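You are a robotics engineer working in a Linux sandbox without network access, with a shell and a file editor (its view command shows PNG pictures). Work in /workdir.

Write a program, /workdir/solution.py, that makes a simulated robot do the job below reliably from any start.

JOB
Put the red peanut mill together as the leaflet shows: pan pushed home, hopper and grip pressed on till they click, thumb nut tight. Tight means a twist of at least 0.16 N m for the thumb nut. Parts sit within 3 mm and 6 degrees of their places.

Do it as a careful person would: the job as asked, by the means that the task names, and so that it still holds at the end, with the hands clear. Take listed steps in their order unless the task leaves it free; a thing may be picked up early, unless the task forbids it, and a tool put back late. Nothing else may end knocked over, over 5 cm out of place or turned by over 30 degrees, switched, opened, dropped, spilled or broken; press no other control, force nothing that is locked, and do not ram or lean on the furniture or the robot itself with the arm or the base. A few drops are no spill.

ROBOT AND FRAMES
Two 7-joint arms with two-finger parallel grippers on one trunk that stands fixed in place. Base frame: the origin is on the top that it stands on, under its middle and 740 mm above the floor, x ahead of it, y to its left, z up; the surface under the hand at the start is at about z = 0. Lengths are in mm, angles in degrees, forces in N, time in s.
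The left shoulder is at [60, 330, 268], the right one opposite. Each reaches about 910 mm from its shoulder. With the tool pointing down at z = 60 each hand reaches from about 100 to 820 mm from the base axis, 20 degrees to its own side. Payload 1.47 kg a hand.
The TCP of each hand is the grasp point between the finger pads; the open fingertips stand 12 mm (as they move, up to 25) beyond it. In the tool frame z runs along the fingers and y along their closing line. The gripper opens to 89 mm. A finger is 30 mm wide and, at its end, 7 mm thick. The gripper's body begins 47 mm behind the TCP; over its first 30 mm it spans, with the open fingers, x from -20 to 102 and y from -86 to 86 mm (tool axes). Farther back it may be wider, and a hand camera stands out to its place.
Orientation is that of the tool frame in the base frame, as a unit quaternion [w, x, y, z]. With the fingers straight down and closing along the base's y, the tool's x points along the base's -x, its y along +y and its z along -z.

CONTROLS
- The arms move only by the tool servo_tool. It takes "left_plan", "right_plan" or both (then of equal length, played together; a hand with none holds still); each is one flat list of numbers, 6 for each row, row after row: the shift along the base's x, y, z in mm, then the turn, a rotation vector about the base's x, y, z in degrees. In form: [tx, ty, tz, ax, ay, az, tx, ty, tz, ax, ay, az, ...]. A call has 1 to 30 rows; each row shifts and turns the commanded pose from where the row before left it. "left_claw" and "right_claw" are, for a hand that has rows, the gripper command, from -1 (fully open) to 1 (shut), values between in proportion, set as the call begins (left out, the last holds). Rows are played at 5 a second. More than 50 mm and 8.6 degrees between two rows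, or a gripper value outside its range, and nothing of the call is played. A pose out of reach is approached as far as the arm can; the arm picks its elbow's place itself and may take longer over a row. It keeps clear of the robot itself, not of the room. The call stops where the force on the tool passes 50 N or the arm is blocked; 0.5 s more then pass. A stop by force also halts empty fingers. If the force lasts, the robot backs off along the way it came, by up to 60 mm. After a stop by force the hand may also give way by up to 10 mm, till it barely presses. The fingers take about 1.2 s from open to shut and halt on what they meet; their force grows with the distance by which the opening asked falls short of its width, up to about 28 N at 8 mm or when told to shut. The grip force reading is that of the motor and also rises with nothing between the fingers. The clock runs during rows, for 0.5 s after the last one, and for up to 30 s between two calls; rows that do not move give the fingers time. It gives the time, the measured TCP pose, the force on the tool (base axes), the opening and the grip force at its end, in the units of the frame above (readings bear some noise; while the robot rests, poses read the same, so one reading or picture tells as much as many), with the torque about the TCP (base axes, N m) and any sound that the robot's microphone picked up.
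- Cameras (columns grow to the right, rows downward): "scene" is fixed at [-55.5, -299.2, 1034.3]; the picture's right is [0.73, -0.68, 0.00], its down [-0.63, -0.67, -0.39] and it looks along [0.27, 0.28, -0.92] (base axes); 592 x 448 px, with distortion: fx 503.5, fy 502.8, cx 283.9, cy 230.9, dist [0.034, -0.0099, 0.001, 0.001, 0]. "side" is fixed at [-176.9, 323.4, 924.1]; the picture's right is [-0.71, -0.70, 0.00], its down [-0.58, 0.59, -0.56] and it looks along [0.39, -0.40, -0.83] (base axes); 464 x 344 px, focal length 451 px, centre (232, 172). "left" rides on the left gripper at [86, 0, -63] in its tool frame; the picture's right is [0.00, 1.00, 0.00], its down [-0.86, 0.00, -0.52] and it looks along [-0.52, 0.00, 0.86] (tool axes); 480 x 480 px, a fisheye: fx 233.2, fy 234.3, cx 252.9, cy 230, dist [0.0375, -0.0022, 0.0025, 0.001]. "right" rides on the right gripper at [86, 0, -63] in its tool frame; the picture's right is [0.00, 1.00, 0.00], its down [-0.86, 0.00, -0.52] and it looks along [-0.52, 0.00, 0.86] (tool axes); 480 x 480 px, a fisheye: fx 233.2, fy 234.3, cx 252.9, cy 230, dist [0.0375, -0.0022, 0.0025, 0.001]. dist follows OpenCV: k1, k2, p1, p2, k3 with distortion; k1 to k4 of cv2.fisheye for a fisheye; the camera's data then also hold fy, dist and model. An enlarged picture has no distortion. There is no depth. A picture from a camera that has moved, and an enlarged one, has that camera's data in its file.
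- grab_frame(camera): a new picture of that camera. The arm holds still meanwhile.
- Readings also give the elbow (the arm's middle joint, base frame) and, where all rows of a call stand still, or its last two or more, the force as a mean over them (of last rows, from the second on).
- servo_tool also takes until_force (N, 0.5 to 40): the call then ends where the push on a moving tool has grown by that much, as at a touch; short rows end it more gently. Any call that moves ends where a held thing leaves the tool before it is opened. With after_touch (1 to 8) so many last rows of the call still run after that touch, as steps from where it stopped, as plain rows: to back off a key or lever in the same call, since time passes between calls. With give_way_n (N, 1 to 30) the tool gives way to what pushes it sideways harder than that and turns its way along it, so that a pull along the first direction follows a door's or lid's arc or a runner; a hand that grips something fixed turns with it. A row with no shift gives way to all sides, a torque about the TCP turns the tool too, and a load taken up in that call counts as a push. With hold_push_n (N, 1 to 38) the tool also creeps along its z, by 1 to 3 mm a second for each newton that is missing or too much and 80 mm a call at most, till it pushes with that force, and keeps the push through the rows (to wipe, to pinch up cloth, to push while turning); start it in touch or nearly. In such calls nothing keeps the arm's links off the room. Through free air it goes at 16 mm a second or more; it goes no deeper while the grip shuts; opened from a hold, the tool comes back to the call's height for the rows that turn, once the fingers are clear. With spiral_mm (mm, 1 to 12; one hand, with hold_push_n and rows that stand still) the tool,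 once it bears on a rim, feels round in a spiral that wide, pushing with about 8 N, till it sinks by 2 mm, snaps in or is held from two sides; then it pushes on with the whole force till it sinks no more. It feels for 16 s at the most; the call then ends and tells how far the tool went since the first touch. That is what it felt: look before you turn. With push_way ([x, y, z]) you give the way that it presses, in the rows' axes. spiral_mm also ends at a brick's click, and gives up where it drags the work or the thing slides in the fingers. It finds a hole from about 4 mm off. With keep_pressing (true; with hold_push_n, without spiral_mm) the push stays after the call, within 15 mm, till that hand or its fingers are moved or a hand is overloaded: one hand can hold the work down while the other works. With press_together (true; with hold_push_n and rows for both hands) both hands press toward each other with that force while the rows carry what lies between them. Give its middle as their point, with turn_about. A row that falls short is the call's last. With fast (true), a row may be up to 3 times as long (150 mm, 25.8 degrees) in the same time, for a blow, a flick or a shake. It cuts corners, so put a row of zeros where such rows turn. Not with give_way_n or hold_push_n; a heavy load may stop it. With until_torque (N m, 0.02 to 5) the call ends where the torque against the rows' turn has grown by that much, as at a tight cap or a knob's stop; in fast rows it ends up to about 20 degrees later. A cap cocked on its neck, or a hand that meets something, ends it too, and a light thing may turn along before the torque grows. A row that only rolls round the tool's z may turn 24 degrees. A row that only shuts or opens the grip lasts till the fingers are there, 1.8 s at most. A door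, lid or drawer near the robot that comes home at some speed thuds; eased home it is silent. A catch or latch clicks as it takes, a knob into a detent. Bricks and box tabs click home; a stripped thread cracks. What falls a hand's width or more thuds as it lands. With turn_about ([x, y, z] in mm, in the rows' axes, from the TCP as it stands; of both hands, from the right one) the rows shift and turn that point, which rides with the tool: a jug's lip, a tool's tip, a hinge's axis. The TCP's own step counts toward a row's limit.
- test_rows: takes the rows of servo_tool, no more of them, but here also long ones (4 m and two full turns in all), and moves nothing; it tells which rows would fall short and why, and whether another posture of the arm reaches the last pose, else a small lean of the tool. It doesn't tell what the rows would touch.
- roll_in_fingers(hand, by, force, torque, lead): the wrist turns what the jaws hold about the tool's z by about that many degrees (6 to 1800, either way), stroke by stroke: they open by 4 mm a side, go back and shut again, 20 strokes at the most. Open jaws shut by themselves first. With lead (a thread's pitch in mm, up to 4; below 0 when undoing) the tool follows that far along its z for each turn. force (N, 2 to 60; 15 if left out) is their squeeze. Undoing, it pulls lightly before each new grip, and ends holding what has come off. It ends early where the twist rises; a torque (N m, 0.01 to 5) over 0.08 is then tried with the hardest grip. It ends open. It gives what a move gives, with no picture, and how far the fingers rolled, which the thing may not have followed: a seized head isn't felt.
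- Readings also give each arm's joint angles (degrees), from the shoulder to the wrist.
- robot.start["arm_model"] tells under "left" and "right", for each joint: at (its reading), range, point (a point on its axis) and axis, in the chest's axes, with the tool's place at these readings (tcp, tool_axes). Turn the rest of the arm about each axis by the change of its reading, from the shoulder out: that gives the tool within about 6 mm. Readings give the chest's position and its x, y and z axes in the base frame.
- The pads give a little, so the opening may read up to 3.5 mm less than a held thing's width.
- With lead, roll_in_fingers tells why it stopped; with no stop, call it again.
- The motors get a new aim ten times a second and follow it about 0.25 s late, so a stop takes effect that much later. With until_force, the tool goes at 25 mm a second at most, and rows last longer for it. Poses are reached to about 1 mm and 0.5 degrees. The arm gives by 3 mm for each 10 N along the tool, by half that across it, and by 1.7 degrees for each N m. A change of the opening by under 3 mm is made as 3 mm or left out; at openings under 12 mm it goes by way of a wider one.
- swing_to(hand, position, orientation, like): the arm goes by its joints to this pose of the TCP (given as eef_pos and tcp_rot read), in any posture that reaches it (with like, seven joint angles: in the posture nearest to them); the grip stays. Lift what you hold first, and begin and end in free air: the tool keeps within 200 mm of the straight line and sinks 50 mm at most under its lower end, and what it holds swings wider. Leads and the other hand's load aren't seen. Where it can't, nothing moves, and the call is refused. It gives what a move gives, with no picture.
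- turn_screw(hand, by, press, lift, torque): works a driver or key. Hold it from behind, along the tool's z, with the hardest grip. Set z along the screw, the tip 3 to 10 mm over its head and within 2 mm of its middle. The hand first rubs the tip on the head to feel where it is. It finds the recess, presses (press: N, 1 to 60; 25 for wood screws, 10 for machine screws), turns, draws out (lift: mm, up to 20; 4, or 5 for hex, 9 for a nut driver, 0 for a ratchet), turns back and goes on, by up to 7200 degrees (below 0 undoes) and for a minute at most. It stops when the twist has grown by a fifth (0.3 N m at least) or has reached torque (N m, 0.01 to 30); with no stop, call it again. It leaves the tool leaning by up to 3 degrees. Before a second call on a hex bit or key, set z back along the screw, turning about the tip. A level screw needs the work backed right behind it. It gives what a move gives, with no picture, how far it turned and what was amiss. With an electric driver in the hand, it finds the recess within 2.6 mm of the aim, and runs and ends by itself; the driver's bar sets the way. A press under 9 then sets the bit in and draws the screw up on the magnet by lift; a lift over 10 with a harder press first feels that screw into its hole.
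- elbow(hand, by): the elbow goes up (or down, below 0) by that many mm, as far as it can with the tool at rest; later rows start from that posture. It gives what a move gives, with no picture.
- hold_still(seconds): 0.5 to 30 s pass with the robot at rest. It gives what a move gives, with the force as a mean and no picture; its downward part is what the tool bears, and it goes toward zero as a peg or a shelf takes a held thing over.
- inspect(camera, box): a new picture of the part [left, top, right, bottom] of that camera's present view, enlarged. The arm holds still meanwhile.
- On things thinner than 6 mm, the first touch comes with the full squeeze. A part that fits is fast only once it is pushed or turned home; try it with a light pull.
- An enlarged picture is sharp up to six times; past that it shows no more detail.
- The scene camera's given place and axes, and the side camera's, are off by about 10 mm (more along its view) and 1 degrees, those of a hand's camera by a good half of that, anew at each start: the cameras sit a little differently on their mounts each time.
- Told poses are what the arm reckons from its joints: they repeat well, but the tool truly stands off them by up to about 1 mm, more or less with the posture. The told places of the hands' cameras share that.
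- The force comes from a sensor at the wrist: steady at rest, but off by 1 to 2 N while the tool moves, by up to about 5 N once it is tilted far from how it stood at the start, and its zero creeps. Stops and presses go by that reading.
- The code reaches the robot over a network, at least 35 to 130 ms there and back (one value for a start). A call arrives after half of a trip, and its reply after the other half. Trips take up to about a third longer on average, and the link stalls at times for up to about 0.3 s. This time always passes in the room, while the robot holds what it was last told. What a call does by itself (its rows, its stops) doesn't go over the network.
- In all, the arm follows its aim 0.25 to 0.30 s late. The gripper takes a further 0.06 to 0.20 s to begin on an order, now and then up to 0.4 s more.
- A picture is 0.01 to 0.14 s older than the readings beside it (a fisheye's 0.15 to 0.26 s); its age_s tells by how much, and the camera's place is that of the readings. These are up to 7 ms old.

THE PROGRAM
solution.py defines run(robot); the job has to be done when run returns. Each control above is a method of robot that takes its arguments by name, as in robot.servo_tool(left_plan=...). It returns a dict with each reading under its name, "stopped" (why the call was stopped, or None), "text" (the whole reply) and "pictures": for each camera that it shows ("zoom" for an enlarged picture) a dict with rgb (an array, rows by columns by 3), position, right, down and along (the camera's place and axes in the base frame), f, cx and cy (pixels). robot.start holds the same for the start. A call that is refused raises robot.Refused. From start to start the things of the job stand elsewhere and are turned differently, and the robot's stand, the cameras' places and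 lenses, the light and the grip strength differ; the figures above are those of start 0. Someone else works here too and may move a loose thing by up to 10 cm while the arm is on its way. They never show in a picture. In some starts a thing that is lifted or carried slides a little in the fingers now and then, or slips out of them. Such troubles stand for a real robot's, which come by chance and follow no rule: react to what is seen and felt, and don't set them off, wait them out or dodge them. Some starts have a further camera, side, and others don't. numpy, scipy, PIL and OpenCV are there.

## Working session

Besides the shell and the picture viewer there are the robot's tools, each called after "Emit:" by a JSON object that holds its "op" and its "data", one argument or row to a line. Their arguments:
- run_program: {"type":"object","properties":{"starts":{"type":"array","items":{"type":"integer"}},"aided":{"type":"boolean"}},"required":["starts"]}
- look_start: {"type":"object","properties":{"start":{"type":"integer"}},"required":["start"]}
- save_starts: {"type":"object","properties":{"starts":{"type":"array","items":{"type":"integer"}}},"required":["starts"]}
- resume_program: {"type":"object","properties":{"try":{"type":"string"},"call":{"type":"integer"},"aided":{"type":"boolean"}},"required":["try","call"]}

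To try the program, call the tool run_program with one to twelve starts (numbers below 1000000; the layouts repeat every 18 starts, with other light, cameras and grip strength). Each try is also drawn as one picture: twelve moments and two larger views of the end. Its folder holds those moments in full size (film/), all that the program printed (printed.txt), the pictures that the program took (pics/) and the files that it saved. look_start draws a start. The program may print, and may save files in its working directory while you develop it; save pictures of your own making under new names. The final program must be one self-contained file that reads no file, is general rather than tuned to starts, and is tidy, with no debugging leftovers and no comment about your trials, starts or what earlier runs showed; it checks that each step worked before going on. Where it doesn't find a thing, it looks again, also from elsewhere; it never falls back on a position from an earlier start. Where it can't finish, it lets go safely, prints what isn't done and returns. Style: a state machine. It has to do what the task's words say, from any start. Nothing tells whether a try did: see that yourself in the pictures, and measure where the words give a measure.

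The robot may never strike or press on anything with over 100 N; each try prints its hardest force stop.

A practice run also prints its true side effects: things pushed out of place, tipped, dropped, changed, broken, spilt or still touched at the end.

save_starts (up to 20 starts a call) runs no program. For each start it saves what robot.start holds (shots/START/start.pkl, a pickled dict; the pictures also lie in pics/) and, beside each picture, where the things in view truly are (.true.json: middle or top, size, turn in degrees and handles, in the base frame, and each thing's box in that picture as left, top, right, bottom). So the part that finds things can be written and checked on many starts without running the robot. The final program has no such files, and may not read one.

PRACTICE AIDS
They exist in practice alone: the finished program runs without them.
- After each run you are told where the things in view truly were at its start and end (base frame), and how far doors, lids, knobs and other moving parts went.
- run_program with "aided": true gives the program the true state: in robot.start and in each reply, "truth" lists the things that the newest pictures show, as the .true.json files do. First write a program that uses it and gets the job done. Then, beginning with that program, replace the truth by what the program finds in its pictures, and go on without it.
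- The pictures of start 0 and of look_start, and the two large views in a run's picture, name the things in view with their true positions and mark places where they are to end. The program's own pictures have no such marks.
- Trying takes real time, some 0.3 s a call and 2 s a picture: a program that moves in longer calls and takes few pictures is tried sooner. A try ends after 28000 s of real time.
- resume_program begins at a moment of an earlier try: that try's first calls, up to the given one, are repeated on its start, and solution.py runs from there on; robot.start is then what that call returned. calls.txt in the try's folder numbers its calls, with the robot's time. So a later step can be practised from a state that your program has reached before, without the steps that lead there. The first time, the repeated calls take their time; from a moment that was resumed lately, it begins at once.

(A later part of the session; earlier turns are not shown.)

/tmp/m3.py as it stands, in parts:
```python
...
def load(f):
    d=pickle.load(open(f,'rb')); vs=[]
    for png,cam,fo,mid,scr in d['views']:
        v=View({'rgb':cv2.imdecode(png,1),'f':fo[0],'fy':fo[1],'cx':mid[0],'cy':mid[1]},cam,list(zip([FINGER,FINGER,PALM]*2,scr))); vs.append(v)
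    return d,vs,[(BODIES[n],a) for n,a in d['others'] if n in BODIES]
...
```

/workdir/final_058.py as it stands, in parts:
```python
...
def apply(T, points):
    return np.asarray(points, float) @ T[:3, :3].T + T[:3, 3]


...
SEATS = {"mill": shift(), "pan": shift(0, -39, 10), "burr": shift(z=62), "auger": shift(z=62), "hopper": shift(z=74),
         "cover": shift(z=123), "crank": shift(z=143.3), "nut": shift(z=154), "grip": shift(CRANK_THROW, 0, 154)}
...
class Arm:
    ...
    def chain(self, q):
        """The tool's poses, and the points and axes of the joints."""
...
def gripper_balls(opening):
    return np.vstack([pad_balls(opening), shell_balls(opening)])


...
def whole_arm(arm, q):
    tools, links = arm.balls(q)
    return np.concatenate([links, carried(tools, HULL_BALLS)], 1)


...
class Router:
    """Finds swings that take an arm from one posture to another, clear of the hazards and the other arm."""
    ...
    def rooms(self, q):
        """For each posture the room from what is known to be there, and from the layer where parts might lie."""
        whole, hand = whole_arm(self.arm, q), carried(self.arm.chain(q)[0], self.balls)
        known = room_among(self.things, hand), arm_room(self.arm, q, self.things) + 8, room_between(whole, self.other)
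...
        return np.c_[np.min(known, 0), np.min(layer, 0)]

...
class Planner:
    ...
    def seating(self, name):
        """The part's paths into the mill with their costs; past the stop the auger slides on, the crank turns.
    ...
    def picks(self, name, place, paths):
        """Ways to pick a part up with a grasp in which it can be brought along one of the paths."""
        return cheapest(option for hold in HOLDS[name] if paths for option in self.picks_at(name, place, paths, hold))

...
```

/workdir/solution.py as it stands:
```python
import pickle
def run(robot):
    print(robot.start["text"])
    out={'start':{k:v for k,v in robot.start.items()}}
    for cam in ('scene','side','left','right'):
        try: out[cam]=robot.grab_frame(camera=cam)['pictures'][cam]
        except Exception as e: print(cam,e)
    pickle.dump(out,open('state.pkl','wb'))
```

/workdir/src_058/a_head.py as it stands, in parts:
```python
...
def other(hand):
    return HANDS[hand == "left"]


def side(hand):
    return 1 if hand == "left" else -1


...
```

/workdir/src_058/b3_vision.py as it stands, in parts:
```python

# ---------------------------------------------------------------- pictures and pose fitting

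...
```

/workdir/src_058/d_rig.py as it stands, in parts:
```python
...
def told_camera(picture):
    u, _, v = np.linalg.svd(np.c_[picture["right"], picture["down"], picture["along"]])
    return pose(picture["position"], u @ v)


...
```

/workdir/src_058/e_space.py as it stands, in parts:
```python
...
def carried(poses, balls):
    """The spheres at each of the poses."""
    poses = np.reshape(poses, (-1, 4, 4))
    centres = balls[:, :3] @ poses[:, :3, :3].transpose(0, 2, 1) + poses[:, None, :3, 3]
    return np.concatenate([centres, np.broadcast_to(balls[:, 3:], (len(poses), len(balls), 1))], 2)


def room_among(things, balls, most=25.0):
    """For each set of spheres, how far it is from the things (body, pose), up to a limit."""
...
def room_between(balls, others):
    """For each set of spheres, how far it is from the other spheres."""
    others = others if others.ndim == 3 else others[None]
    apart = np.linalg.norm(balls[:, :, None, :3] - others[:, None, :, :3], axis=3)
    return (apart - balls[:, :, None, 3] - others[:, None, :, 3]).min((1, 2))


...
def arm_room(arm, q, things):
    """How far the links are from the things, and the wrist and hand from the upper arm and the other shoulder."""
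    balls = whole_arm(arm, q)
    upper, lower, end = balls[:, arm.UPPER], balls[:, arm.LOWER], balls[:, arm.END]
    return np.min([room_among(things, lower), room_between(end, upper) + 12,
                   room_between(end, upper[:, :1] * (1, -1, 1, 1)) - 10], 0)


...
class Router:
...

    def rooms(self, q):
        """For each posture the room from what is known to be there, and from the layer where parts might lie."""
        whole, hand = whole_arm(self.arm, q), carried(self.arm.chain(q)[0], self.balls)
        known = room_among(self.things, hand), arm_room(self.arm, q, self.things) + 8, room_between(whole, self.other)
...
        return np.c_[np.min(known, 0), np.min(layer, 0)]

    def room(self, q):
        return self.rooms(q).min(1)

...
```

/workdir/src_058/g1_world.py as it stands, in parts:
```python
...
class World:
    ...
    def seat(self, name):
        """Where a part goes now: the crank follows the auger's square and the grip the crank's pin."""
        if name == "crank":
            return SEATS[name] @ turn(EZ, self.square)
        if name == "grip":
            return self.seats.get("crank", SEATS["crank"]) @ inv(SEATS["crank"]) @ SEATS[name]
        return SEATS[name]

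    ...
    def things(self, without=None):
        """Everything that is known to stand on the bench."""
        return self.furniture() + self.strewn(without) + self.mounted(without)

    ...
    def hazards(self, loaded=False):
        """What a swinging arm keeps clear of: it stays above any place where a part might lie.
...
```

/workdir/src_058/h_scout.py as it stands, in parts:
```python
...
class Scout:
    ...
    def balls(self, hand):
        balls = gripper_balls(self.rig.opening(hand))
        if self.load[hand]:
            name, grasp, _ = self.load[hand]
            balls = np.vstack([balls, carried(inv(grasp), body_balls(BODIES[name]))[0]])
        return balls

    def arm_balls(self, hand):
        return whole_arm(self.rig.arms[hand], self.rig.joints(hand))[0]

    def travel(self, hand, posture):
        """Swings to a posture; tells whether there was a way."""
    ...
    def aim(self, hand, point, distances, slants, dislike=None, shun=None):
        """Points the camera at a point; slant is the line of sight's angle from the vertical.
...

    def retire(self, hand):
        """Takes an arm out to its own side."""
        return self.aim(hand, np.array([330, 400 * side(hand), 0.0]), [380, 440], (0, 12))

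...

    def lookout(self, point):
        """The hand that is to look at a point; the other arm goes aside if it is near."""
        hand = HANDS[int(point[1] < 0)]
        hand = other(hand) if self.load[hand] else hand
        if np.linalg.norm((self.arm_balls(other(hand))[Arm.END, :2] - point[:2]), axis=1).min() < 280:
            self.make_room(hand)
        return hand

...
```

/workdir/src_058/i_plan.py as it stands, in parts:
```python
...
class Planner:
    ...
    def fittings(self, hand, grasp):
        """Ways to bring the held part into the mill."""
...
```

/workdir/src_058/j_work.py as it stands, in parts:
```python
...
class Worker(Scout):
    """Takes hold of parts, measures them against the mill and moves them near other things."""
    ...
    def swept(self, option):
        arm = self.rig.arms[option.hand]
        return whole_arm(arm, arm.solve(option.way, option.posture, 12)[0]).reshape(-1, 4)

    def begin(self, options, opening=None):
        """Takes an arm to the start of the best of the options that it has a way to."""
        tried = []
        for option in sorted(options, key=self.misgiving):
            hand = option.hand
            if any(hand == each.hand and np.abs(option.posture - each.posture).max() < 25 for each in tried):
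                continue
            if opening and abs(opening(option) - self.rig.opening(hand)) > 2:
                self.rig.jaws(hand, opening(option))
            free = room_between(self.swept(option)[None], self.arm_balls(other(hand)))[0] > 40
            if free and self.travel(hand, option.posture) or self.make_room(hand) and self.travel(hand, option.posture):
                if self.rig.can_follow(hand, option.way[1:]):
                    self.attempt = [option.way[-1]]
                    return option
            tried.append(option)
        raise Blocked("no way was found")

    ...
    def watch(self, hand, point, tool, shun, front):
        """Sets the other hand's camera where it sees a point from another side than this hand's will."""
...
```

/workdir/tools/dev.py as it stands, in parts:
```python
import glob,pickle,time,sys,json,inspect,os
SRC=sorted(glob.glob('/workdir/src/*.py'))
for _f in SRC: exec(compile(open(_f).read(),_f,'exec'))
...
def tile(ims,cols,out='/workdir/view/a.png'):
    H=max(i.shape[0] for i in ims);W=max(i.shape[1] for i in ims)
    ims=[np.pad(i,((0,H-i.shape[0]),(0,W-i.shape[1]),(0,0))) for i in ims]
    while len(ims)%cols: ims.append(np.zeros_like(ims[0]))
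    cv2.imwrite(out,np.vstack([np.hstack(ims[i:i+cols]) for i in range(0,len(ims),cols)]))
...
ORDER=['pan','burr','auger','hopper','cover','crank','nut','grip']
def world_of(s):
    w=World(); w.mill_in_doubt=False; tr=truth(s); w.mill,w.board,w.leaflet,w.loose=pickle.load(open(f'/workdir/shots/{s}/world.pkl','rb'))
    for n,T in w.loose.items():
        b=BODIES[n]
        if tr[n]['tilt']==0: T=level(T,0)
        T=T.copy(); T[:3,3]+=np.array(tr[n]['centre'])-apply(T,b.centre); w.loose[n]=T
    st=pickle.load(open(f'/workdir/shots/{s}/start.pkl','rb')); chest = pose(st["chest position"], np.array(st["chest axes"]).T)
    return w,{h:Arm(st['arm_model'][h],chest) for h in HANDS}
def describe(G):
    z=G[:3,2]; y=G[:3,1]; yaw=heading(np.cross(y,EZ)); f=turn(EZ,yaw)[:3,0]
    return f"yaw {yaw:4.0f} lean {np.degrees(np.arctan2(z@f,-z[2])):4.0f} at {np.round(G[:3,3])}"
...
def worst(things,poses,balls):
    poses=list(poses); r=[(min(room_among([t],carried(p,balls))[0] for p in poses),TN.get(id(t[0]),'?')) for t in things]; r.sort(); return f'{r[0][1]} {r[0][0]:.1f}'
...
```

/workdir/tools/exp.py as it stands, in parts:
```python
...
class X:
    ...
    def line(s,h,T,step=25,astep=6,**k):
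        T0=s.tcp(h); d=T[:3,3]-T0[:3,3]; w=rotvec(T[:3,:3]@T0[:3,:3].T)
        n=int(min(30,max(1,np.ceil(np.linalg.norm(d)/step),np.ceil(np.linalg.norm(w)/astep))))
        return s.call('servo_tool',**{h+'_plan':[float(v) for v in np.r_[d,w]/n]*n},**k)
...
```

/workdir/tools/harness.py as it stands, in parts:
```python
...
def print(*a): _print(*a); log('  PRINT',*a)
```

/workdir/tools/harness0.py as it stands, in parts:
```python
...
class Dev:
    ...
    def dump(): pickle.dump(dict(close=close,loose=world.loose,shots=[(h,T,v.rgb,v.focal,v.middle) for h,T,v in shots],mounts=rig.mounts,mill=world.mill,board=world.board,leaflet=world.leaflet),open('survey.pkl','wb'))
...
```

```bash
cd /workdir && cp final_058.py solution.py && cat > /tmp/hit.py <<'EOF'
exec(open('/workdir/tools/dev.py').read())
S=pickle.load(open('runs/060_start172/state.pkl','rb')); st=S['start']
w,arms=world_of(10)
for n in ('pan','burr','auger'): w.loose.pop(n); w.seats[n]=SEATS[n]
P=Planner(arms,w)
o=P.picks('hopper',w.loose['hopper'],P.seating('hopper'))
for x in o[:5]: print(round(x.cost,2),x.hand,describe(x.detail.pose),x.posture.round())
q0=np.array(st['right_joint angles']); ql=np.array(st['left_joint angles']); arm=arms['right']
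for x in [x for x in o if x.hand=='right'][:4]:
    R=Router(arm,w.hazards(False),gripper_balls(73.3),whole_arm(arms['left'],ql)[0])
    route=R.route(q0,x.posture,[]); print('cost',round(x.cost,2),'route',np.round(route))
    for a,b in itertools.pairwise([q0,*route]):
        q=np.linspace(a,b,21); T=arm.chain(q)[0]; r=R.rooms(q)
        cam=apply(T[0],(0,0,0))
        for qi,Ti,ri in list(zip(q,T,r))[::2]:
            print('  ',Ti[:3,3].round(),'cam',apply(Ti,(95,0,-80)).round(),ri.round(1),worst(w.hazards(False)[:-1],[Ti],gripper_balls(73.3)))
    break
tile([cv2.resize(S[c]['rgb'][:,:,::-1],(700,530)) for c in ('scene','side')],2)
EOF
python3 /tmp/hit.py; sed -n 88,110p src/g1_world.py
```

```text
1.24 right yaw -120 lean    0 at [ 0.  0. 58.] [72. 29. -5. 83.  3. 68.  6.]
1.24 right yaw -105 lean    0 at [ 0.  0. 58.] [72. 29. -5. 83.  3. 68. -9.]
1.25 right yaw -135 lean    0 at [ 0.  0. 58.] [72. 29. -5. 83.  3. 68. 21.]
1.25 right yaw  -90 lean    0 at [ 0.  0. 58.] [ 72.  29.  -5.  83.   3.  68. -24.]
1.26 right yaw -150 lean    0 at [ 0.  0. 58.] [72. 29. -5. 83.  3. 68. 36.]
cost 1.24 route [[ 47.  19.  -4. 108.  37.  87.  21.]
 [ 72.  29.  -5.  83.   3.  68.   6.]]
   [277.  -2. 271.] cam [332. -61. 176.] [25. 25.] ? 25.0
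   [272.   4. 259.] cam [337. -54. 170.] [25. 25.] ? 25.0
   [267.   9. 247.] cam [343. -46. 165.] [25. 25.] ? 25.0
   [264.  14. 235.] cam [350. -37. 161.] [25. 25.] ? 25.0
   [262.  19. 224.] cam [357. -26. 158.] [25. 25.] ? 25.0
   [262.  24. 214.] cam [365. -14. 156.] [25. 25.] ? 25.0
   [262.  30. 204.] cam [372.  -1. 155.] [18.9 25. ] mill 18.9
   [264.  36. 195.] cam [380.  14. 156.] [ 8.8 25. ] mill 8.8
   [267.  43. 187.] cam [387.  30. 157.] [-3.1 25. ] auger -3.1
   [271.  52. 180.] cam [393.  48. 160.] [-6.3 25. ] mill -6.3
   [275.  61. 174.] cam [398.  68. 165.] [-4.3 25. ] mill -4.3
   [275.  61. 174.] cam [398.  68. 165.] [-4.3 25. ] mill -4.3
   [279.  72. 170.] cam [402.  89. 170.] [ 5.7 25. ] auger 5.7
   [284.  85. 166.] cam [405. 112. 177.] [14. 25.] auger 14.0
   [288.  99. 165.] cam [405. 136. 186.] [25. 25.] ? 25.0
   [292. 114. 164.] cam [403. 161. 195.] [25. 25.] ? 25.0
   [296. 131. 165.] cam [399. 187. 206.] [25. 25.] ? 25.0
   [298. 150. 168.] cam [392. 213. 218.] [25. 25.] ? 25.0
   [298. 170. 172.] cam [383. 240. 231.] [25. 25.] ? 25.0
   [298. 191. 178.] cam [371. 267. 244.] [15.5 25. ] ? 25.0
   [295. 214. 186.] cam [356. 293. 259.] [-15.  25.] ? 25.0
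   [290. 237. 194.] cam [338. 319. 274.] [-40.7  25. ] ? 25.0

    def in_sight(self, without):
        """The things that may stand before a part in a picture."""
        return [(body, at) for body, at in self.things(without) if body is not BACK_WALL]

    def hazards(self, loaded=False):
        """What a swinging arm keeps clear of: it stays above any place where a part might lie.

        With a load it may go lower once the tall parts are in the mill.
        """
        if self.mill_in_doubt:
            return self.furniture() + [(PARTS_LAYER, shift(z=185))]
        top = 105 if not loaded or "auger" not in self.seats else 73 if "cover" not in self.seats else 52
        return self.things() + [(PARTS_LAYER, shift(z=top))]
```

View /workdir/view/a.png

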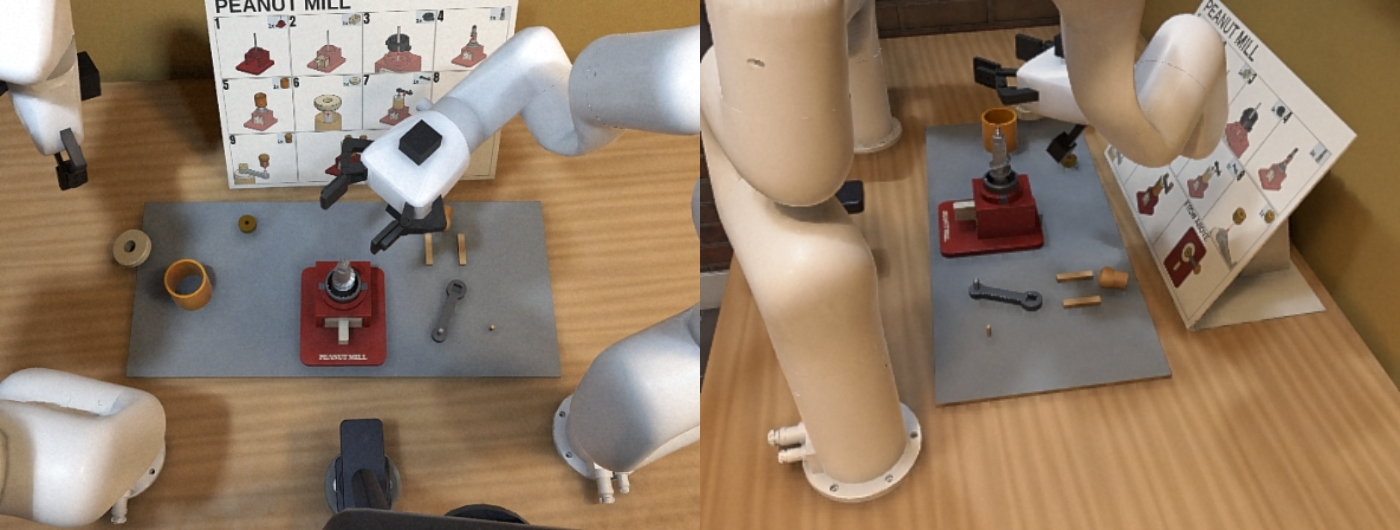

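```bash
cd /workdir && python3 - <<'EOF'
p='src/e_space.py'; s=open(p).read()
old=s[s.index('    def rooms(self, q):'):s.index('    def room(self, q):')]
new='''    def rooms(self, q):
        """For each posture the room from the things, from the layer where parts might lie, and from the other arm."""
        whole, hand = whole_arm(self.arm, q), carried(self.arm.chain(q)[0], self.balls)
        known = room_among(self.things, hand), arm_room(self.arm, q, self.things) + 8
        layer = room_among([self.layer], hand), room_among([self.layer], whole[:, Arm.LOWER]) + 8
        return np.c_[np.min(known, 0), np.min(layer, 0), room_between(whole, self.other)]

'''
s=s.replace(old,new); open(p,'w').write(s)
p='src/h_scout.py'; s=open(p).read()
old=s[s.index('    def retire(self, hand):'):s.index('    def lookout(self, point):')]
new='''    def retire(self, hand, shun=None):
        """Takes an arm out to its own side; if it can, it leaves room for some spheres."""
        point = np.array([330, 400 * side(hand), 0.0])
        return self.aim(hand, point, [380, 440], (0, 12), shun=shun) or (shun is not None and self.retire(hand))

    def make_room(self, hand, shun=None):
        """Takes the other arm aside, if need be after this one has got out of its way."""
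        return self.retire(other(hand), shun) or (self.retire(hand) and self.retire(other(hand), shun))

'''
s=s.replace(old,new); open(p,'w').write(s)
p='src/j_work.py'; s=open(p).read()
old=s[s.index('            free = room_between(self.swept'):s.index('                if self.rig.can_follow')]
new='''            swept, goal = self.swept(option), option.posture
            free = room_between(swept[None], self.arm_balls(other(hand)))[0] > 40
            if free and self.travel(hand, goal) or self.make_room(hand, swept) and self.travel(hand, goal):
'''
s=s.replace(old,new); open(p,'w').write(s)
EOF
diff -r src_058 src; python3 /tmp/hit.py | sed -n 6,60p
cat > /tmp/sw.py <<'EOF'
import sys
code=open('/workdir/tools/dev.py').read()
if sys.argv[1]=='old': code=code.replace('/workdir/src/','/workdir/src_058/')
exec(code)
class Fake:
    def __init__(s,arms,st,w):
        s.arms=arms; s.q={h:np.array(st[h+'_joint angles']) for h in HANDS}; s.o={h:88.8 for h in HANDS}; s.w=w; s.log=[]
        s.mounts={h:inv(s.tool(h))@told_camera(st['pictures'][h]) for h in HANDS}
    def joints(s,h): return s.q[h]
    def tool(s,h): return s.arms[h].chain(s.q[h])[0][0]
    def opening(s,h): return s.o[h]
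    def jaws(s,h,o): s.o[h]=o
    def grips(s,h): return True
    def can_follow(s,h,way): return True
    def swing(s,h,p):
        q=np.linspace(s.q[h],p,25); T=s.arms[h].chain(q)[0]
        r=room_among(s.w.things(),carried(T,s.job.balls(h))); o=room_between(whole_arm(s.arms[h],q),s.job.arm_balls(other(h)))
        s.log.append((r.min(),min(r[0],r[-1]),o.min())); s.q[h]=np.array(p); return True
rng=np.random.default_rng(1)
for s in eval(sys.argv[2]):
    w,arms=world_of(s); st=pickle.load(open(f'/workdir/shots/{s}/start.pkl','rb')); rig=Fake(arms,st,w); job=rig.job=Worker(rig,w); P=Planner(arms,w); line=[]
    for h in HANDS: job.retire(h)
    for n in ORDER:
        if n in w.loose:
            f=f'/tmp/opts_{s}_{n}.pkl'
            if not os.path.exists(f): pickle.dump([(x.cost,x.hand,x.posture,x.way,tuple(x.detail)) for x in P.picks(n,w.loose[n],P.seating(n))],open(f,'wb'))
            o=[Option(*x[:4],Grasp(*x[4])) for x in pickle.load(open(f,'rb'))]
            far=HANDS[int(w.loose[n][1,3]>0)]
            o=[x for x in o if x.hand==far] or o
            rig.log=[]
            try:
                x=job.begin(o,lambda x:x.detail.width+GAPE); h=x.hand
                a=np.array(rig.log); del w.loose[n]; rig.o[h]=x.detail.width; job.load[h]=x.detail
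                y=job.begin(P.fittings(h,x.detail)); job.watch(h,(w.mill@w.seat(n))[:3,3],y.way[1],job.swept(y),np.zeros(3))
                a=np.array(rig.log); line.append(f"{n}:{h[0]} {a[:,0].min():.0f}/{a[:,2].min():.0f}")
            except Blocked: line.append(f'{n}:BLOCKED({len(o)})')
            job.load=dict.fromkeys(HANDS)
        w.loose.pop(n,None); w.seats[n]=SEATS[n]
    print(s,'  '.join(line),flush=True)
EOF
export OMP_NUM_THREADS=1; (timeout 420 python3 /tmp/sw.py new "range(0,18,2)" > /tmp/n0.txt 2>&1 &  timeout 420 python3 /tmp/sw.py new "range(1,18,2)" > /tmp/n1.txt 2>&1; wait); cat /tmp/n0.txt /tmp/n1.txt
```

```text
diff -r src_058/e_space.py src/e_space.py
117c117
<         """For each posture the room from what is known to be there, and from the layer where parts might lie."""
---
>         """For each posture the room from the things, from the layer where parts might lie, and from the other arm."""
119c119
<         known = room_among(self.things, hand), arm_room(self.arm, q, self.things) + 8, room_between(whole, self.other)
---
>         known = room_among(self.things, hand), arm_room(self.arm, q, self.things) + 8
121c121
<         return np.c_[np.min(known, 0), np.min(layer, 0)]
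---
>         return np.c_[np.min(known, 0), np.min(layer, 0), room_between(whole, self.other)]
diff -r src_058/h_scout.py src/h_scout.py
71,73c71,74
<     def retire(self, hand):
<         """Takes an arm out to its own side."""
<         return self.aim(hand, np.array([330, 400 * side(hand), 0.0]), [380, 440], (0, 12))
---
>     def retire(self, hand, shun=None):
>         """Takes an arm out to its own side; if it can, it leaves room for some spheres."""
>         point = np.array([330, 400 * side(hand), 0.0])
>         return self.aim(hand, point, [380, 440], (0, 12), shun=shun) or (shun is not None and self.retire(hand))
75c76
<     def make_room(self, hand):
---
>     def make_room(self, hand, shun=None):
77c78
<         return self.retire(other(hand)) or (self.retire(hand) and self.retire(other(hand)))
---
>         return self.retire(other(hand), shun) or (self.retire(hand) and self.retire(other(hand), shun))
diff -r src_058/j_work.py src/j_work.py
35,36c35,37
<             free = room_between(self.swept(option)[None], self.arm_balls(other(hand)))[0] > 40
<             if free and self.travel(hand, option.posture) or self.make_room(hand) and self.travel(hand, option.posture):
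---
>             swept, goal = self.swept(option), option.posture
>             free = room_between(swept[None], self.arm_balls(other(hand)))[0] > 40
>             if free and self.travel(hand, goal) or self.make_room(hand, swept) and self.travel(hand, goal):
cost 1.24 route [[ 26.  -4.  -8. 129.  74. 110.  52.]
 [ 72.  29.  -5.  83.   3.  68.   6.]]
   [277.  -2. 271.] cam [332. -61. 176.] [ 25.   25.  230.4] ? 25.0
   [279.  -1. 281.] cam [333. -61. 187.] [ 25.  25. 227.] ? 25.0
   [280.  -1. 292.] cam [334. -60. 198.] [ 25.   25.  224.1] ? 25.0
   [281.  -0. 303.] cam [335. -60. 208.] [ 25.   25.  221.7] ? 25.0
   [281.   0. 314.] cam [336. -60. 219.] [ 25.   25.  219.8] ? 25.0
   [281.   0. 325.] cam [336. -60. 230.] [ 25.   25.  218.5] ? 25.0
   [281.   0. 336.] cam [336. -60. 241.] [ 25.   25.  217.8] ? 25.0
   [281.  -0. 347.] cam [335. -60. 253.] [ 25.   25.  217.7] ? 25.0
   [280.  -1. 358.] cam [334. -60. 264.] [ 25.   25.  218.3] ? 25.0
   [279.  -1. 369.] cam [333. -61. 275.] [ 25.   25.  219.4] ? 25.0
   [277.  -2. 381.] cam [332. -61. 286.] [ 25.   25.  219.5] ? 25.0
   [277.  -2. 381.] cam [332. -61. 286.] [ 25.   25.  219.5] ? 25.0
   [271.  14. 347.] cam [345. -44. 267.] [ 25.   25.  202.8] ? 25.0
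   [267.  28. 315.] cam [360. -24. 251.] [ 25.   25.  186.7] ? 25.0
   [268.  41. 285.] cam [375.   0. 239.] [ 25.   25.  167.2] ? 25.0
   [271.  55. 258.] cam [390.  31. 232.] [ 25.   25.  146.2] ? 25.0
   [278.  73. 235.] cam [402.  68. 229.] [ 25.   25.  125.5] ? 25.0
   [286.  95. 217.] cam [408. 111. 232.] [ 25.  25. 105.] ? 25.0
   [293. 122. 204.] cam [406. 159. 238.] [25. 25. 85.] ? 25.0
   [298. 155. 196.] cam [395. 212. 248.] [25.  25.  51.4] ? 25.0
   [297. 194. 193.] cam [372. 266. 260.] [25.  25.   9.8] ? 25.0
   [290. 237. 194.] cam [338. 319. 274.] [ 25.   25.  -40.7] ? 25.0
0 pan:r 14/18  burr:l 14/71  auger:l 18/35  hopper:r 17/36  cover:r 17/26  crank:l 17/19  nut:r 17/30  grip:l 13/30
2 pan:r 21/86  burr:l 22/26  auger:l 18/26  hopper:r 17/29  cover:r 19/56  crank:l 18/34  nut:l 17/30  grip:l 13/30
4 pan:r 18/26  burr:r 21/17  auger:l 18/36  hopper:r 17/30  cover:r 18/55  crank:l 17/36  nut:l 17/29  grip:l 13/29
6 pan:r 18/150  burr:l 17/38  auger:l 18/32  hopper:r 17/56  cover:r 17/56  crank:l 18/32  nut:r 17/32  grip:l 13/24
8 pan:r 25/28  burr:l 18/28  auger:l 18/40  hopper:r 19/14  cover:r 19/48  crank:l 17/23  nut:BLOCKED(0)  grip:l 13/20
10 pan:r 14/107  burr:l 14/38  auger:r 17/30  hopper:r 17/32  cover:r 15/34  crank:l 16/28  nut:r 17/28  grip:l 13/25
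12 pan:l 20/63  burr:l 17/-50  auger:r 18/38  hopper:r 17/38  cover:r 19/27  crank:l 18/26  nut:r 17/26  grip:r 12/29
14 pan:r 25/76  burr:l 18/38  auger:l 17/37  hopper:r 16/53  cover:r 18/24  crank:l 18/27  nut:r 17/27  grip:r 13/20
16 pan:r 18/30  burr:l 18/27  auger:l 17/50  hopper:r 18/53  cover:r 19/20  crank:BLOCKED(0)  nut:l 17/29  grip:r 13/26
1 pan:r 25/57  burr:l 20/17  auger:l 16/31  hopper:r 19/31  cover:r 17/55  crank:l 18/29  nut:r 17/29  grip:r 13/22
3 pan:r 16/18  burr:l 18/34  auger:l 18/39  hopper:r 19/51  cover:r 19/26  crank:l 18/25  nut:l 17/25  grip:l 13/17
5 pan:r 25/150  burr:l 20/26  auger:l 16/26  hopper:r 20/52  cover:r 17/25  crank:l 18/18  nut:l 17/26  grip:l 13/27
7 pan:r 25/39  burr:l 20/19  auger:l 16/-38  hopper:r 19/49  cover:r 19/38  crank:l 18/38  nut:r 17/24  grip:l 13/17
9 pan:r 18/51  burr:r 21/28  auger:r 16/28  hopper:r 17/29  cover:r 19/49  crank:r 17/39  nut:l 17/22  grip:l 13/21
11 pan:r 25/30  burr:l 17/30  auger:l 18/29  hopper:r 16/56  cover:r 18/25  crank:l 17/21  nut:r 17/19  grip:l 13/27
13 pan:r 18/95  burr:l 17/17  auger:l 17/18  hopper:r 20/37  cover:r 17/29  crank:l 18/21  nut:r 17/24  grip:l 13/22
15 pan:l 18/78  burr:l 17/29  auger:l 16/47  hopper:r 18/26  cover:r 19/27  crank:l 17/26  nut:BLOCKED(0)  grip:l 13/25
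17 pan:r 20/85  burr:l 17/26  auger:l 18/90  hopper:r 18/52  cover:r 18/49  crank:r 18/19  nut:r 17/28  grip:l 13/26
```

```bash
cd /workdir && ls src && cat src/*.py > solution.py && awk 'length>120' solution.py | wc -l && wc -l solution.py && python -c "import ast,sys;ast.parse(open('solution.py').read());print('ok')" && diff final_058.py solution.py
```

```text
a_head.py
b1_shapes.py
b2_models.py
b3_vision.py
c_arm.py
d_rig.py
e_space.py
f_find.py
g1_world.py
g2_locate.py
h_scout.py
i_plan.py
j_work.py
k_job.py
0
2562 solution.py
ok
925c925
<         """For each posture the room from what is known to be there, and from the layer where parts might lie."""
---
>         """For each posture the room from the things, from the layer where parts might lie, and from the other arm."""
927c927
<         known = room_among(self.things, hand), arm_room(self.arm, q, self.things) + 8, room_between(whole, self.other)
---
>         known = room_among(self.things, hand), arm_room(self.arm, q, self.things) + 8
929c929
<         return np.c_[np.min(known, 0), np.min(layer, 0)]
---
>         return np.c_[np.min(known, 0), np.min(layer, 0), room_between(whole, self.other)]
1393,1395c1393,1396
<     def retire(self, hand):
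<         """Takes an arm out to its own side."""
<         return self.aim(hand, np.array([330, 400 * side(hand), 0.0]), [380, 440], (0, 12))
---
>     def retire(self, hand, shun=None):
>         """Takes an arm out to its own side; if it can, it leaves room for some spheres."""
>         point = np.array([330, 400 * side(hand), 0.0])
>         return self.aim(hand, point, [380, 440], (0, 12), shun=shun) or (shun is not None and self.retire(hand))
1397c1398
<     def make_room(self, hand):
---
>     def make_room(self, hand, shun=None):
1399c1400
<         return self.retire(other(hand)) or (self.retire(hand) and self.retire(other(hand)))
---
>         return self.retire(other(hand), shun) or (self.retire(hand) and self.retire(other(hand), shun))
1883,1884c1884,1886
<             free = room_between(self.swept(option)[None], self.arm_balls(other(hand)))[0] > 40
<             if free and self.travel(hand, option.posture) or self.make_room(hand) and self.travel(hand, option.posture):
---
>             swept, goal = self.swept(option), option.posture
>             free = room_between(swept[None], self.arm_balls(other(hand)))[0] > 40
>             if free and self.travel(hand, goal) or self.make_room(hand, swept) and self.travel(hand, goal):
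```

Emit:
{"op": "run_program", "data": {
  "starts": [190,143,145,146,147,148,150,151,152,153]
}}

```text
start 190: the program ran to its end; ended at 1171 s after 733 calls; force stops 0; side effects: none; picture: runs/061_start190/film.png
truly, at the start (base frame, mm): peanut mill middle [243.0, 15.0, 90.0], turned -92.0 degrees; catch pan middle [301.0, 130.0, 26.0], turned 92.0 degrees; ring burr middle [375.0, -305.0, 19.0], turned 145.0 degrees; auger middle [180.0, -355.0, 15.0], turned 171.0 degrees; hopper cover middle [361.0, 328.0, 15.0], turned -46.0 degrees; crank middle [244.0, -139.0, 21.0], turned 155.0 degrees; hopper middle [290.0, 237.0, 36.0], turned 80.0 degrees; thumb nut middle [394.0, 155.0, 16.0], turned 35.0 degrees; crank grip middle [388.0, -143.0, 22.0], turned -99.0 degrees; mill leaflet middle [560.0, -25.0, 133.0], turned -90.0 degrees; mill board middle [292.0, 13.0, 12.0], turned -92.0 degrees
truly, at the end (base frame, mm): peanut mill middle [243.0, 15.0, 90.0], turned -92.0 degrees; catch pan middle [245.0, 14.0, 36.0], turned -92.0 degrees; ring burr middle [263.0, 14.0, 82.0], turned 87.0 degrees; auger middle [262.0, 14.0, 116.0], turned -1.0 degrees; hopper cover middle [263.0, 14.0, 140.0], turned -50.0 degrees; crank middle [262.0, -22.0, 163.0], turned -92.0 degrees; hopper middle [263.0, 14.0, 110.0], turned 78.0 degrees; thumb nut middle [263.0, 14.0, 169.0], turned -24.0 degrees; crank grip middle [260.0, -62.0, 177.0], turned 67.0 degrees
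The mill is assembled.

start 143: the program ran to its end; ended at 1117 s after 681 calls; force stops 0; side effects: none; picture: runs/061_start143/film.png
truly, at the start (base frame, mm): peanut mill middle [348.0, -47.0, 90.0], turned 43.0 degrees; catch pan middle [305.0, 119.0, 26.0], turned -11.0 degrees; ring burr middle [214.0, -254.0, 20.0], turned -1.0 degrees; auger middle [443.0, -234.0, 54.0], turned 13.0 degrees; hopper cover middle [333.0, 291.0, 14.0], turned 38.0 degrees; crank middle [442.0, 172.0, 21.0], turned -163.0 degrees; hopper middle [210.0, 169.0, 36.0], turned -85.0 degrees; thumb nut middle [213.0, 15.0, 16.0], turned -51.0 degrees; crank grip middle [331.0, -235.0, 22.0], turned -14.0 degrees; mill board middle [341.0, -31.0, 12.0], turned -87.0 degrees; mill leaflet middle [618.0, -73.0, 133.0], turned -90.0 degrees
truly, at the end (base frame, mm): peanut mill middle [348.0, -47.0, 90.0], turned 43.0 degrees; catch pan middle [346.0, -45.0, 36.0], turned 43.0 degrees; ring burr middle [335.0, -32.0, 82.0], turned 43.0 degrees; auger middle [335.0, -32.0, 116.0], turned 44.0 degrees; hopper cover middle [336.0, -32.0, 140.0], turned -24.0 degrees; crank middle [361.0, -6.0, 163.0], turned 44.0 degrees; hopper middle [335.0, -32.0, 110.0], turned -118.0 degrees; thumb nut middle [335.0, -32.0, 169.0], turned 124.0 degrees; crank grip middle [389.0, 22.0, 177.0], turned -64.0 degrees; mill leaflet middle [618.0, -73.0, 133.0], turned -90.0 degrees; mill board middle [341.0, -31.0, 12.0], turned -87.0 degrees
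grip, carry: it has shifted in the fingers
The mill is assembled.

start 145: the program ran to its end; ended at 1155 s after 740 calls; force stops 0; side effects: none; picture: runs/061_start145/film.png
truly, at the start (base frame, mm): peanut mill middle [279.0, 64.0, 90.0], turned -94.0 degrees; catch pan middle [256.0, 202.0, 26.0], turned 51.0 degrees; ring burr middle [226.0, -110.0, 20.0], turned 179.0 degrees; auger middle [285.0, -304.0, 15.0], turned -13.0 degrees; hopper cover middle [368.0, 298.0, 17.0], turned -7.0 degrees; crank middle [452.0, -94.0, 21.0], turned -82.0 degrees; hopper middle [283.0, 349.0, 36.0], turned -138.0 degrees; thumb nut middle [464.0, 184.0, 16.0], turned 37.0 degrees; crank grip middle [437.0, -341.0, 14.0], turned 117.0 degrees; mill leaflet middle [611.0, 8.0, 133.0], turned -91.0 degrees; mill board middle [329.0, 61.0, 12.0], turned -94.0 degrees
truly, at the end (base frame, mm): peanut mill middle [279.0, 65.0, 90.0], turned -94.0 degrees; catch pan middle [282.0, 65.0, 36.0], turned -94.0 degrees; ring burr middle [300.0, 63.0, 82.0], turned 86.0 degrees; auger middle [299.0, 63.0, 116.0], turned 175.0 degrees; hopper cover middle [300.0, 63.0, 140.0], turned -40.0 degrees; crank middle [296.0, 27.0, 163.0], turned -95.0 degrees; hopper middle [299.0, 63.0, 110.0], turned -175.0 degrees; thumb nut middle [299.0, 63.0, 169.0], turned -130.0 degrees; crank grip middle [293.0, -13.0, 177.0], turned 111.0 degrees
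auger, carry: the auger has left the right hand
hopper, pick: the hopper isn't where it was
The mill is assembled.

start 146: the program ran to its end; ended at 1174 s after 727 calls; force stops 0; side effects: none; picture: runs/061_start146/film.png
truly, at the start (base frame, mm): peanut mill middle [285.0, 25.0, 90.0], turned -90.0 degrees; catch pan middle [205.0, 154.0, 26.0], turned 101.0 degrees; ring burr middle [301.0, -101.0, 20.0], turned -91.0 degrees; auger middle [392.0, -259.0, 54.0], turned 172.0 degrees; hopper cover middle [404.0, 283.0, 17.0], turned -101.0 degrees; crank middle [382.0, -208.0, 21.0], turned 0.0 degrees; hopper middle [254.0, 306.0, 36.0], turned -43.0 degrees; thumb nut middle [481.0, -86.0, 12.0], turned 55.0 degrees; crank grip middle [284.0, -336.0, 14.0], turned -63.0 degrees; mill leaflet middle [615.0, 66.0, 133.0], turned -91.0 degrees; mill board middle [335.0, 25.0, 12.0], turned -90.0 degrees
truly, at the end (base frame, mm): peanut mill middle [285.0, 25.0, 90.0], turned -90.0 degrees; catch pan middle [288.0, 25.0, 36.0], turned -89.0 degrees; ring burr middle [305.0, 25.0, 82.0], turned -90.0 degrees; auger middle [305.0, 25.0, 116.0], turned -179.0 degrees; hopper cover middle [305.0, 25.0, 140.0], turned -117.0 degrees; crank middle [306.0, -12.0, 163.0], turned -89.0 degrees; hopper middle [305.0, 25.0, 110.0], turned -72.0 degrees; thumb nut middle [305.0, 25.0, 169.0], turned 121.0 degrees; crank grip middle [307.0, -52.0, 177.0], turned -5.0 degrees
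cover, pick: the cover isn't where it was
The mill is assembled.

start 147: the program ran to its end; ended at 1086 s after 663 calls; force stops 0; side effects: none; picture: runs/061_start147/film.png
truly, at the start (base frame, mm): peanut mill middle [351.0, 74.0, 90.0], turned 78.0 degrees; catch pan middle [160.0, 228.0, 18.0], turned 65.0 degrees; ring burr middle [311.0, -279.0, 20.0], turned 62.0 degrees; auger middle [383.0, -307.0, 54.0], turned 171.0 degrees; hopper cover middle [419.0, 215.0, 17.0], turned -170.0 degrees; crank middle [437.0, -129.0, 21.0], turned 65.0 degrees; hopper middle [307.0, 254.0, 36.0], turned 0.0 degrees; thumb nut middle [384.0, 364.0, 8.0], turned -1.0 degrees; crank grip middle [122.0, -156.0, 14.0], turned -179.0 degrees; mill board middle [337.0, -3.0, 12.0], turned -90.0 degrees; mill leaflet middle [603.0, 41.0, 133.0], turned -88.0 degrees
truly, at the end (base frame, mm): peanut mill middle [351.0, 74.0, 90.0], turned 78.0 degrees; catch pan middle [348.0, 74.0, 36.0], turned 78.0 degrees; ring burr middle [331.0, 79.0, 82.0], turned 77.0 degrees; auger middle [331.0, 78.0, 116.0], turned 168.0 degrees; hopper cover middle [330.0, 79.0, 140.0], turned 164.0 degrees; crank middle [338.0, 114.0, 163.0], turned 78.0 degrees; hopper middle [331.0, 78.0, 110.0], turned -12.0 degrees; thumb nut middle [331.0, 78.0, 169.0], turned 113.0 degrees; crank grip middle [346.0, 153.0, 177.0], turned -81.0 degrees
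The mill is assembled.

start 148: the program ran to its end; ended at 1069 s after 657 calls; force stops 0; side effects: none; picture: runs/061_start148/film.png
truly, at the start (base frame, mm): peanut mill middle [278.0, 34.0, 90.0], turned -94.0 degrees; catch pan middle [351.0, 189.0, 26.0], turned 64.0 degrees; ring burr middle [169.0, 193.0, 12.0], turned 135.0 degrees; auger middle [430.0, -213.0, 54.0], turned -13.0 degrees; hopper cover middle [385.0, 289.0, 17.0], turned -92.0 degrees; crank middle [233.0, -65.0, 21.0], turned 7.0 degrees; hopper middle [262.0, 307.0, 36.0], turned 17.0 degrees; thumb nut middle [451.0, 274.0, 16.0], turned -56.0 degrees; crank grip middle [221.0, -188.0, 22.0], turned 112.0 degrees; mill leaflet middle [605.0, -7.0, 133.0], turned -91.0 degrees; mill board middle [328.0, 31.0, 12.0], turned -94.0 degrees
truly, at the end (base frame, mm): peanut mill middle [278.0, 34.0, 90.0], turned -94.0 degrees; catch pan middle [281.0, 34.0, 36.0], turned -94.0 degrees; ring burr middle [299.0, 33.0, 82.0], turned 86.0 degrees; auger middle [299.0, 33.0, 116.0], turned -4.0 degrees; hopper cover middle [299.0, 33.0, 140.0], turned -128.0 degrees; crank middle [296.0, -3.0, 163.0], turned -94.0 degrees; hopper middle [298.0, 33.0, 110.0], turned -18.0 degrees; thumb nut middle [298.0, 33.0, 169.0], turned 66.0 degrees; crank grip middle [294.0, -43.0, 177.0], turned 49.0 degrees
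The mill is assembled.

start 150: the program ran to its end; ended at 1068 s after 671 calls; force stops 0; side effects: none; picture: runs/061_start150/film.png
truly, at the start (base frame, mm): peanut mill middle [296.0, -110.0, 90.0], turned -83.0 degrees; catch pan middle [383.0, 115.0, 26.0], turned -84.0 degrees; ring burr middle [150.0, -204.0, 16.0], turned -44.0 degrees; auger middle [436.0, -381.0, 54.0], turned -121.0 degrees; hopper cover middle [375.0, 282.0, 9.0], turned 7.0 degrees; crank middle [339.0, -268.0, 28.0], turned -56.0 degrees; hopper middle [213.0, 20.0, 36.0], turned 173.0 degrees; thumb nut middle [171.0, 102.0, 16.0], turned -33.0 degrees; crank grip middle [200.0, -308.0, 22.0], turned -113.0 degrees; mill leaflet middle [613.0, -51.0, 133.0], turned -91.0 degrees; mill board middle [311.0, -95.0, 12.0], turned -89.0 degrees
truly, at the end (base frame, mm): peanut mill middle [297.0, -110.0, 90.0], turned -83.0 degrees; catch pan middle [299.0, -110.0, 36.0], turned -83.0 degrees; ring burr middle [316.0, -107.0, 82.0], turned -83.0 degrees; auger middle [317.0, -108.0, 116.0], turned -84.0 degrees; hopper cover middle [317.0, -108.0, 140.0], turned 14.0 degrees; crank middle [321.0, -144.0, 163.0], turned -84.0 degrees; hopper middle [316.0, -108.0, 110.0], turned 149.0 degrees; thumb nut middle [316.0, -108.0, 169.0], turned 90.0 degrees; crank grip middle [325.0, -184.0, 177.0], turned 12.0 degrees
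The mill is assembled.

start 151: the program ran to its end; ended at 1015 s after 639 calls; force stops 0; side effects: none; picture: runs/061_start151/film.png
truly, at the start (base frame, mm): peanut mill middle [272.0, -71.0, 90.0], turned -88.0 degrees; catch pan middle [144.0, 52.0, 22.0], turned -119.0 degrees; ring burr middle [187.0, -195.0, 20.0], turned -129.0 degrees; auger middle [341.0, -455.0, 46.0], turned -80.0 degrees; hopper cover middle [365.0, 67.0, 17.0], turned 42.0 degrees; crank middle [348.0, -245.0, 26.0], turned -91.0 degrees; hopper middle [345.0, 236.0, 36.0], turned -122.0 degrees; thumb nut middle [440.0, 198.0, 16.0], turned -52.0 degrees; crank grip middle [248.0, -397.0, 16.0], turned -141.0 degrees; mill board middle [322.0, -69.0, 12.0], turned -88.0 degrees; mill leaflet middle [597.0, -2.0, 133.0], turned -89.0 degrees
truly, at the end (base frame, mm): peanut mill middle [273.0, -71.0, 90.0], turned -88.0 degrees; catch pan middle [275.0, -71.0, 36.0], turned -88.0 degrees; ring burr middle [293.0, -70.0, 82.0], turned -88.0 degrees; auger middle [293.0, -70.0, 116.0], turned 2.0 degrees; hopper cover middle [293.0, -70.0, 140.0], turned 29.0 degrees; crank middle [294.0, -106.0, 163.0], turned -89.0 degrees; hopper middle [292.0, -70.0, 110.0], turned -165.0 degrees; thumb nut middle [292.0, -70.0, 169.0], turned 141.0 degrees; crank grip middle [294.0, -146.0, 177.0], turned 107.0 degrees; mill board middle [322.0, -69.0, 12.0], turned -88.0 degrees
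The mill is assembled.

start 152: the program ran to its end; ended at 1294 s after 772 calls; force stops 0; side effects: none; picture: runs/061_start152/film.png
truly, at the start (base frame, mm): peanut mill middle [346.0, 60.0, 90.0], turned 165.0 degrees; catch pan middle [201.0, 132.0, 25.0], turned -15.0 degrees; ring burr middle [192.0, -102.0, 18.0], turned 63.0 degrees; auger middle [447.0, -147.0, 54.0], turned 94.0 degrees; hopper cover middle [440.0, 271.0, 17.0], turned -156.0 degrees; crank middle [397.0, -83.0, 29.0], turned 165.0 degrees; hopper middle [357.0, 368.0, 36.0], turned 60.0 degrees; thumb nut middle [205.0, 353.0, 12.0], turned -101.0 degrees; crank grip middle [414.0, -228.0, 16.0], turned -143.0 degrees; mill leaflet middle [611.0, 66.0, 133.0], turned -91.0 degrees; mill board middle [347.0, 98.0, 12.0], turned -91.0 degrees
truly, at the end (base frame, mm): peanut mill middle [346.0, 59.0, 90.0], turned 165.0 degrees; catch pan middle [346.0, 57.0, 36.0], turned 164.0 degrees; ring burr middle [341.0, 40.0, 82.0], turned 164.0 degrees; auger middle [341.0, 41.0, 116.0], turned 165.0 degrees; hopper cover middle [340.0, 41.0, 140.0], turned 159.0 degrees; crank middle [305.0, 50.0, 163.0], turned 165.0 degrees; hopper middle [341.0, 40.0, 110.0], turned 12.0 degrees; thumb nut middle [341.0, 40.0, 169.0], turned -40.0 degrees; crank grip middle [267.0, 60.0, 177.0], turned 104.0 degrees; mill board middle [347.0, 98.0, 12.0], turned -91.0 degrees
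nut, pick: the left hand didn't get a good hold of the nut
grip, carry: the grip has left the right hand
The mill is assembled.

start 153: the program ran to its end; ended at 1188 s after 772 calls; force stops 0; side effects: none; picture: runs/061_start153/film.png
truly, at the start (base frame, mm): peanut mill middle [338.0, 59.0, 90.0], turned -5.0 degrees; catch pan middle [155.0, 188.0, 24.0], turned 49.0 degrees; ring burr middle [214.0, 59.0, 20.0], turned -94.0 degrees; auger middle [285.0, -336.0, 15.0], turned 171.0 degrees; hopper cover middle [402.0, 339.0, 17.0], turned -155.0 degrees; crank middle [274.0, 215.0, 21.0], turned 110.0 degrees; hopper middle [359.0, 219.0, 36.0], turned -78.0 degrees; thumb nut middle [252.0, 431.0, 8.0], turned 37.0 degrees; crank grip middle [279.0, -150.0, 22.0], turned 156.0 degrees; mill leaflet middle [600.0, 64.0, 133.0], turned -91.0 degrees; mill board middle [310.0, 48.0, 12.0], turned -94.0 degrees
truly, at the end (base frame, mm): peanut mill middle [338.0, 59.0, 90.0], turned -5.0 degrees; catch pan middle [338.0, 62.0, 36.0], turned -5.0 degrees; ring burr middle [340.0, 79.0, 82.0], turned -5.0 degrees; auger middle [340.0, 79.0, 116.0], turned 85.0 degrees; hopper cover middle [340.0, 79.0, 140.0], turned 155.0 degrees; crank middle [376.0, 76.0, 163.0], turned -5.0 degrees; hopper middle [339.0, 79.0, 110.0], turned -83.0 degrees; thumb nut middle [339.0, 79.0, 169.0], turned -172.0 degrees; crank grip middle [416.0, 72.0, 177.0], turned 173.0 degrees
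pan, insert: it met something on its way to the mill
crank, pick: the crank isn't in the right hand
The mill is assembled.
```

```bash
cd /workdir && ls runs/061_start190 runs/061_start190/film && python - <<'E'
from PIL import Image
import glob
ims=[]
for d in sorted(glob.glob('runs/061_*')):
    im=Image.open(d+'/film.png'); print(d, im.size)
E
```

```text
runs/061_start190:
calls.txt
film
film.png
pics
printed.txt
solution.py

runs/061_start190/film:
00_0s.png
01_34s.png
02_72s.png
03_122s.png
04_193s.png
05_244s.png
06_347s.png
07_433s.png
08_592s.png
09_817s.png
10_979s.png
11_1171s.png
runs/061_start143 (1280, 1000)
runs/061_start145 (1280, 1000)
runs/061_start146 (1280, 1000)
runs/061_start147 (1280, 1000)
runs/061_start148 (1280, 1000)
runs/061_start150 (1280, 1000)
runs/061_start151 (1280, 1000)
runs/061_start152 (1280, 1000)
runs/061_start153 (1280, 1000)
runs/061_start190 (1280, 1000)
```

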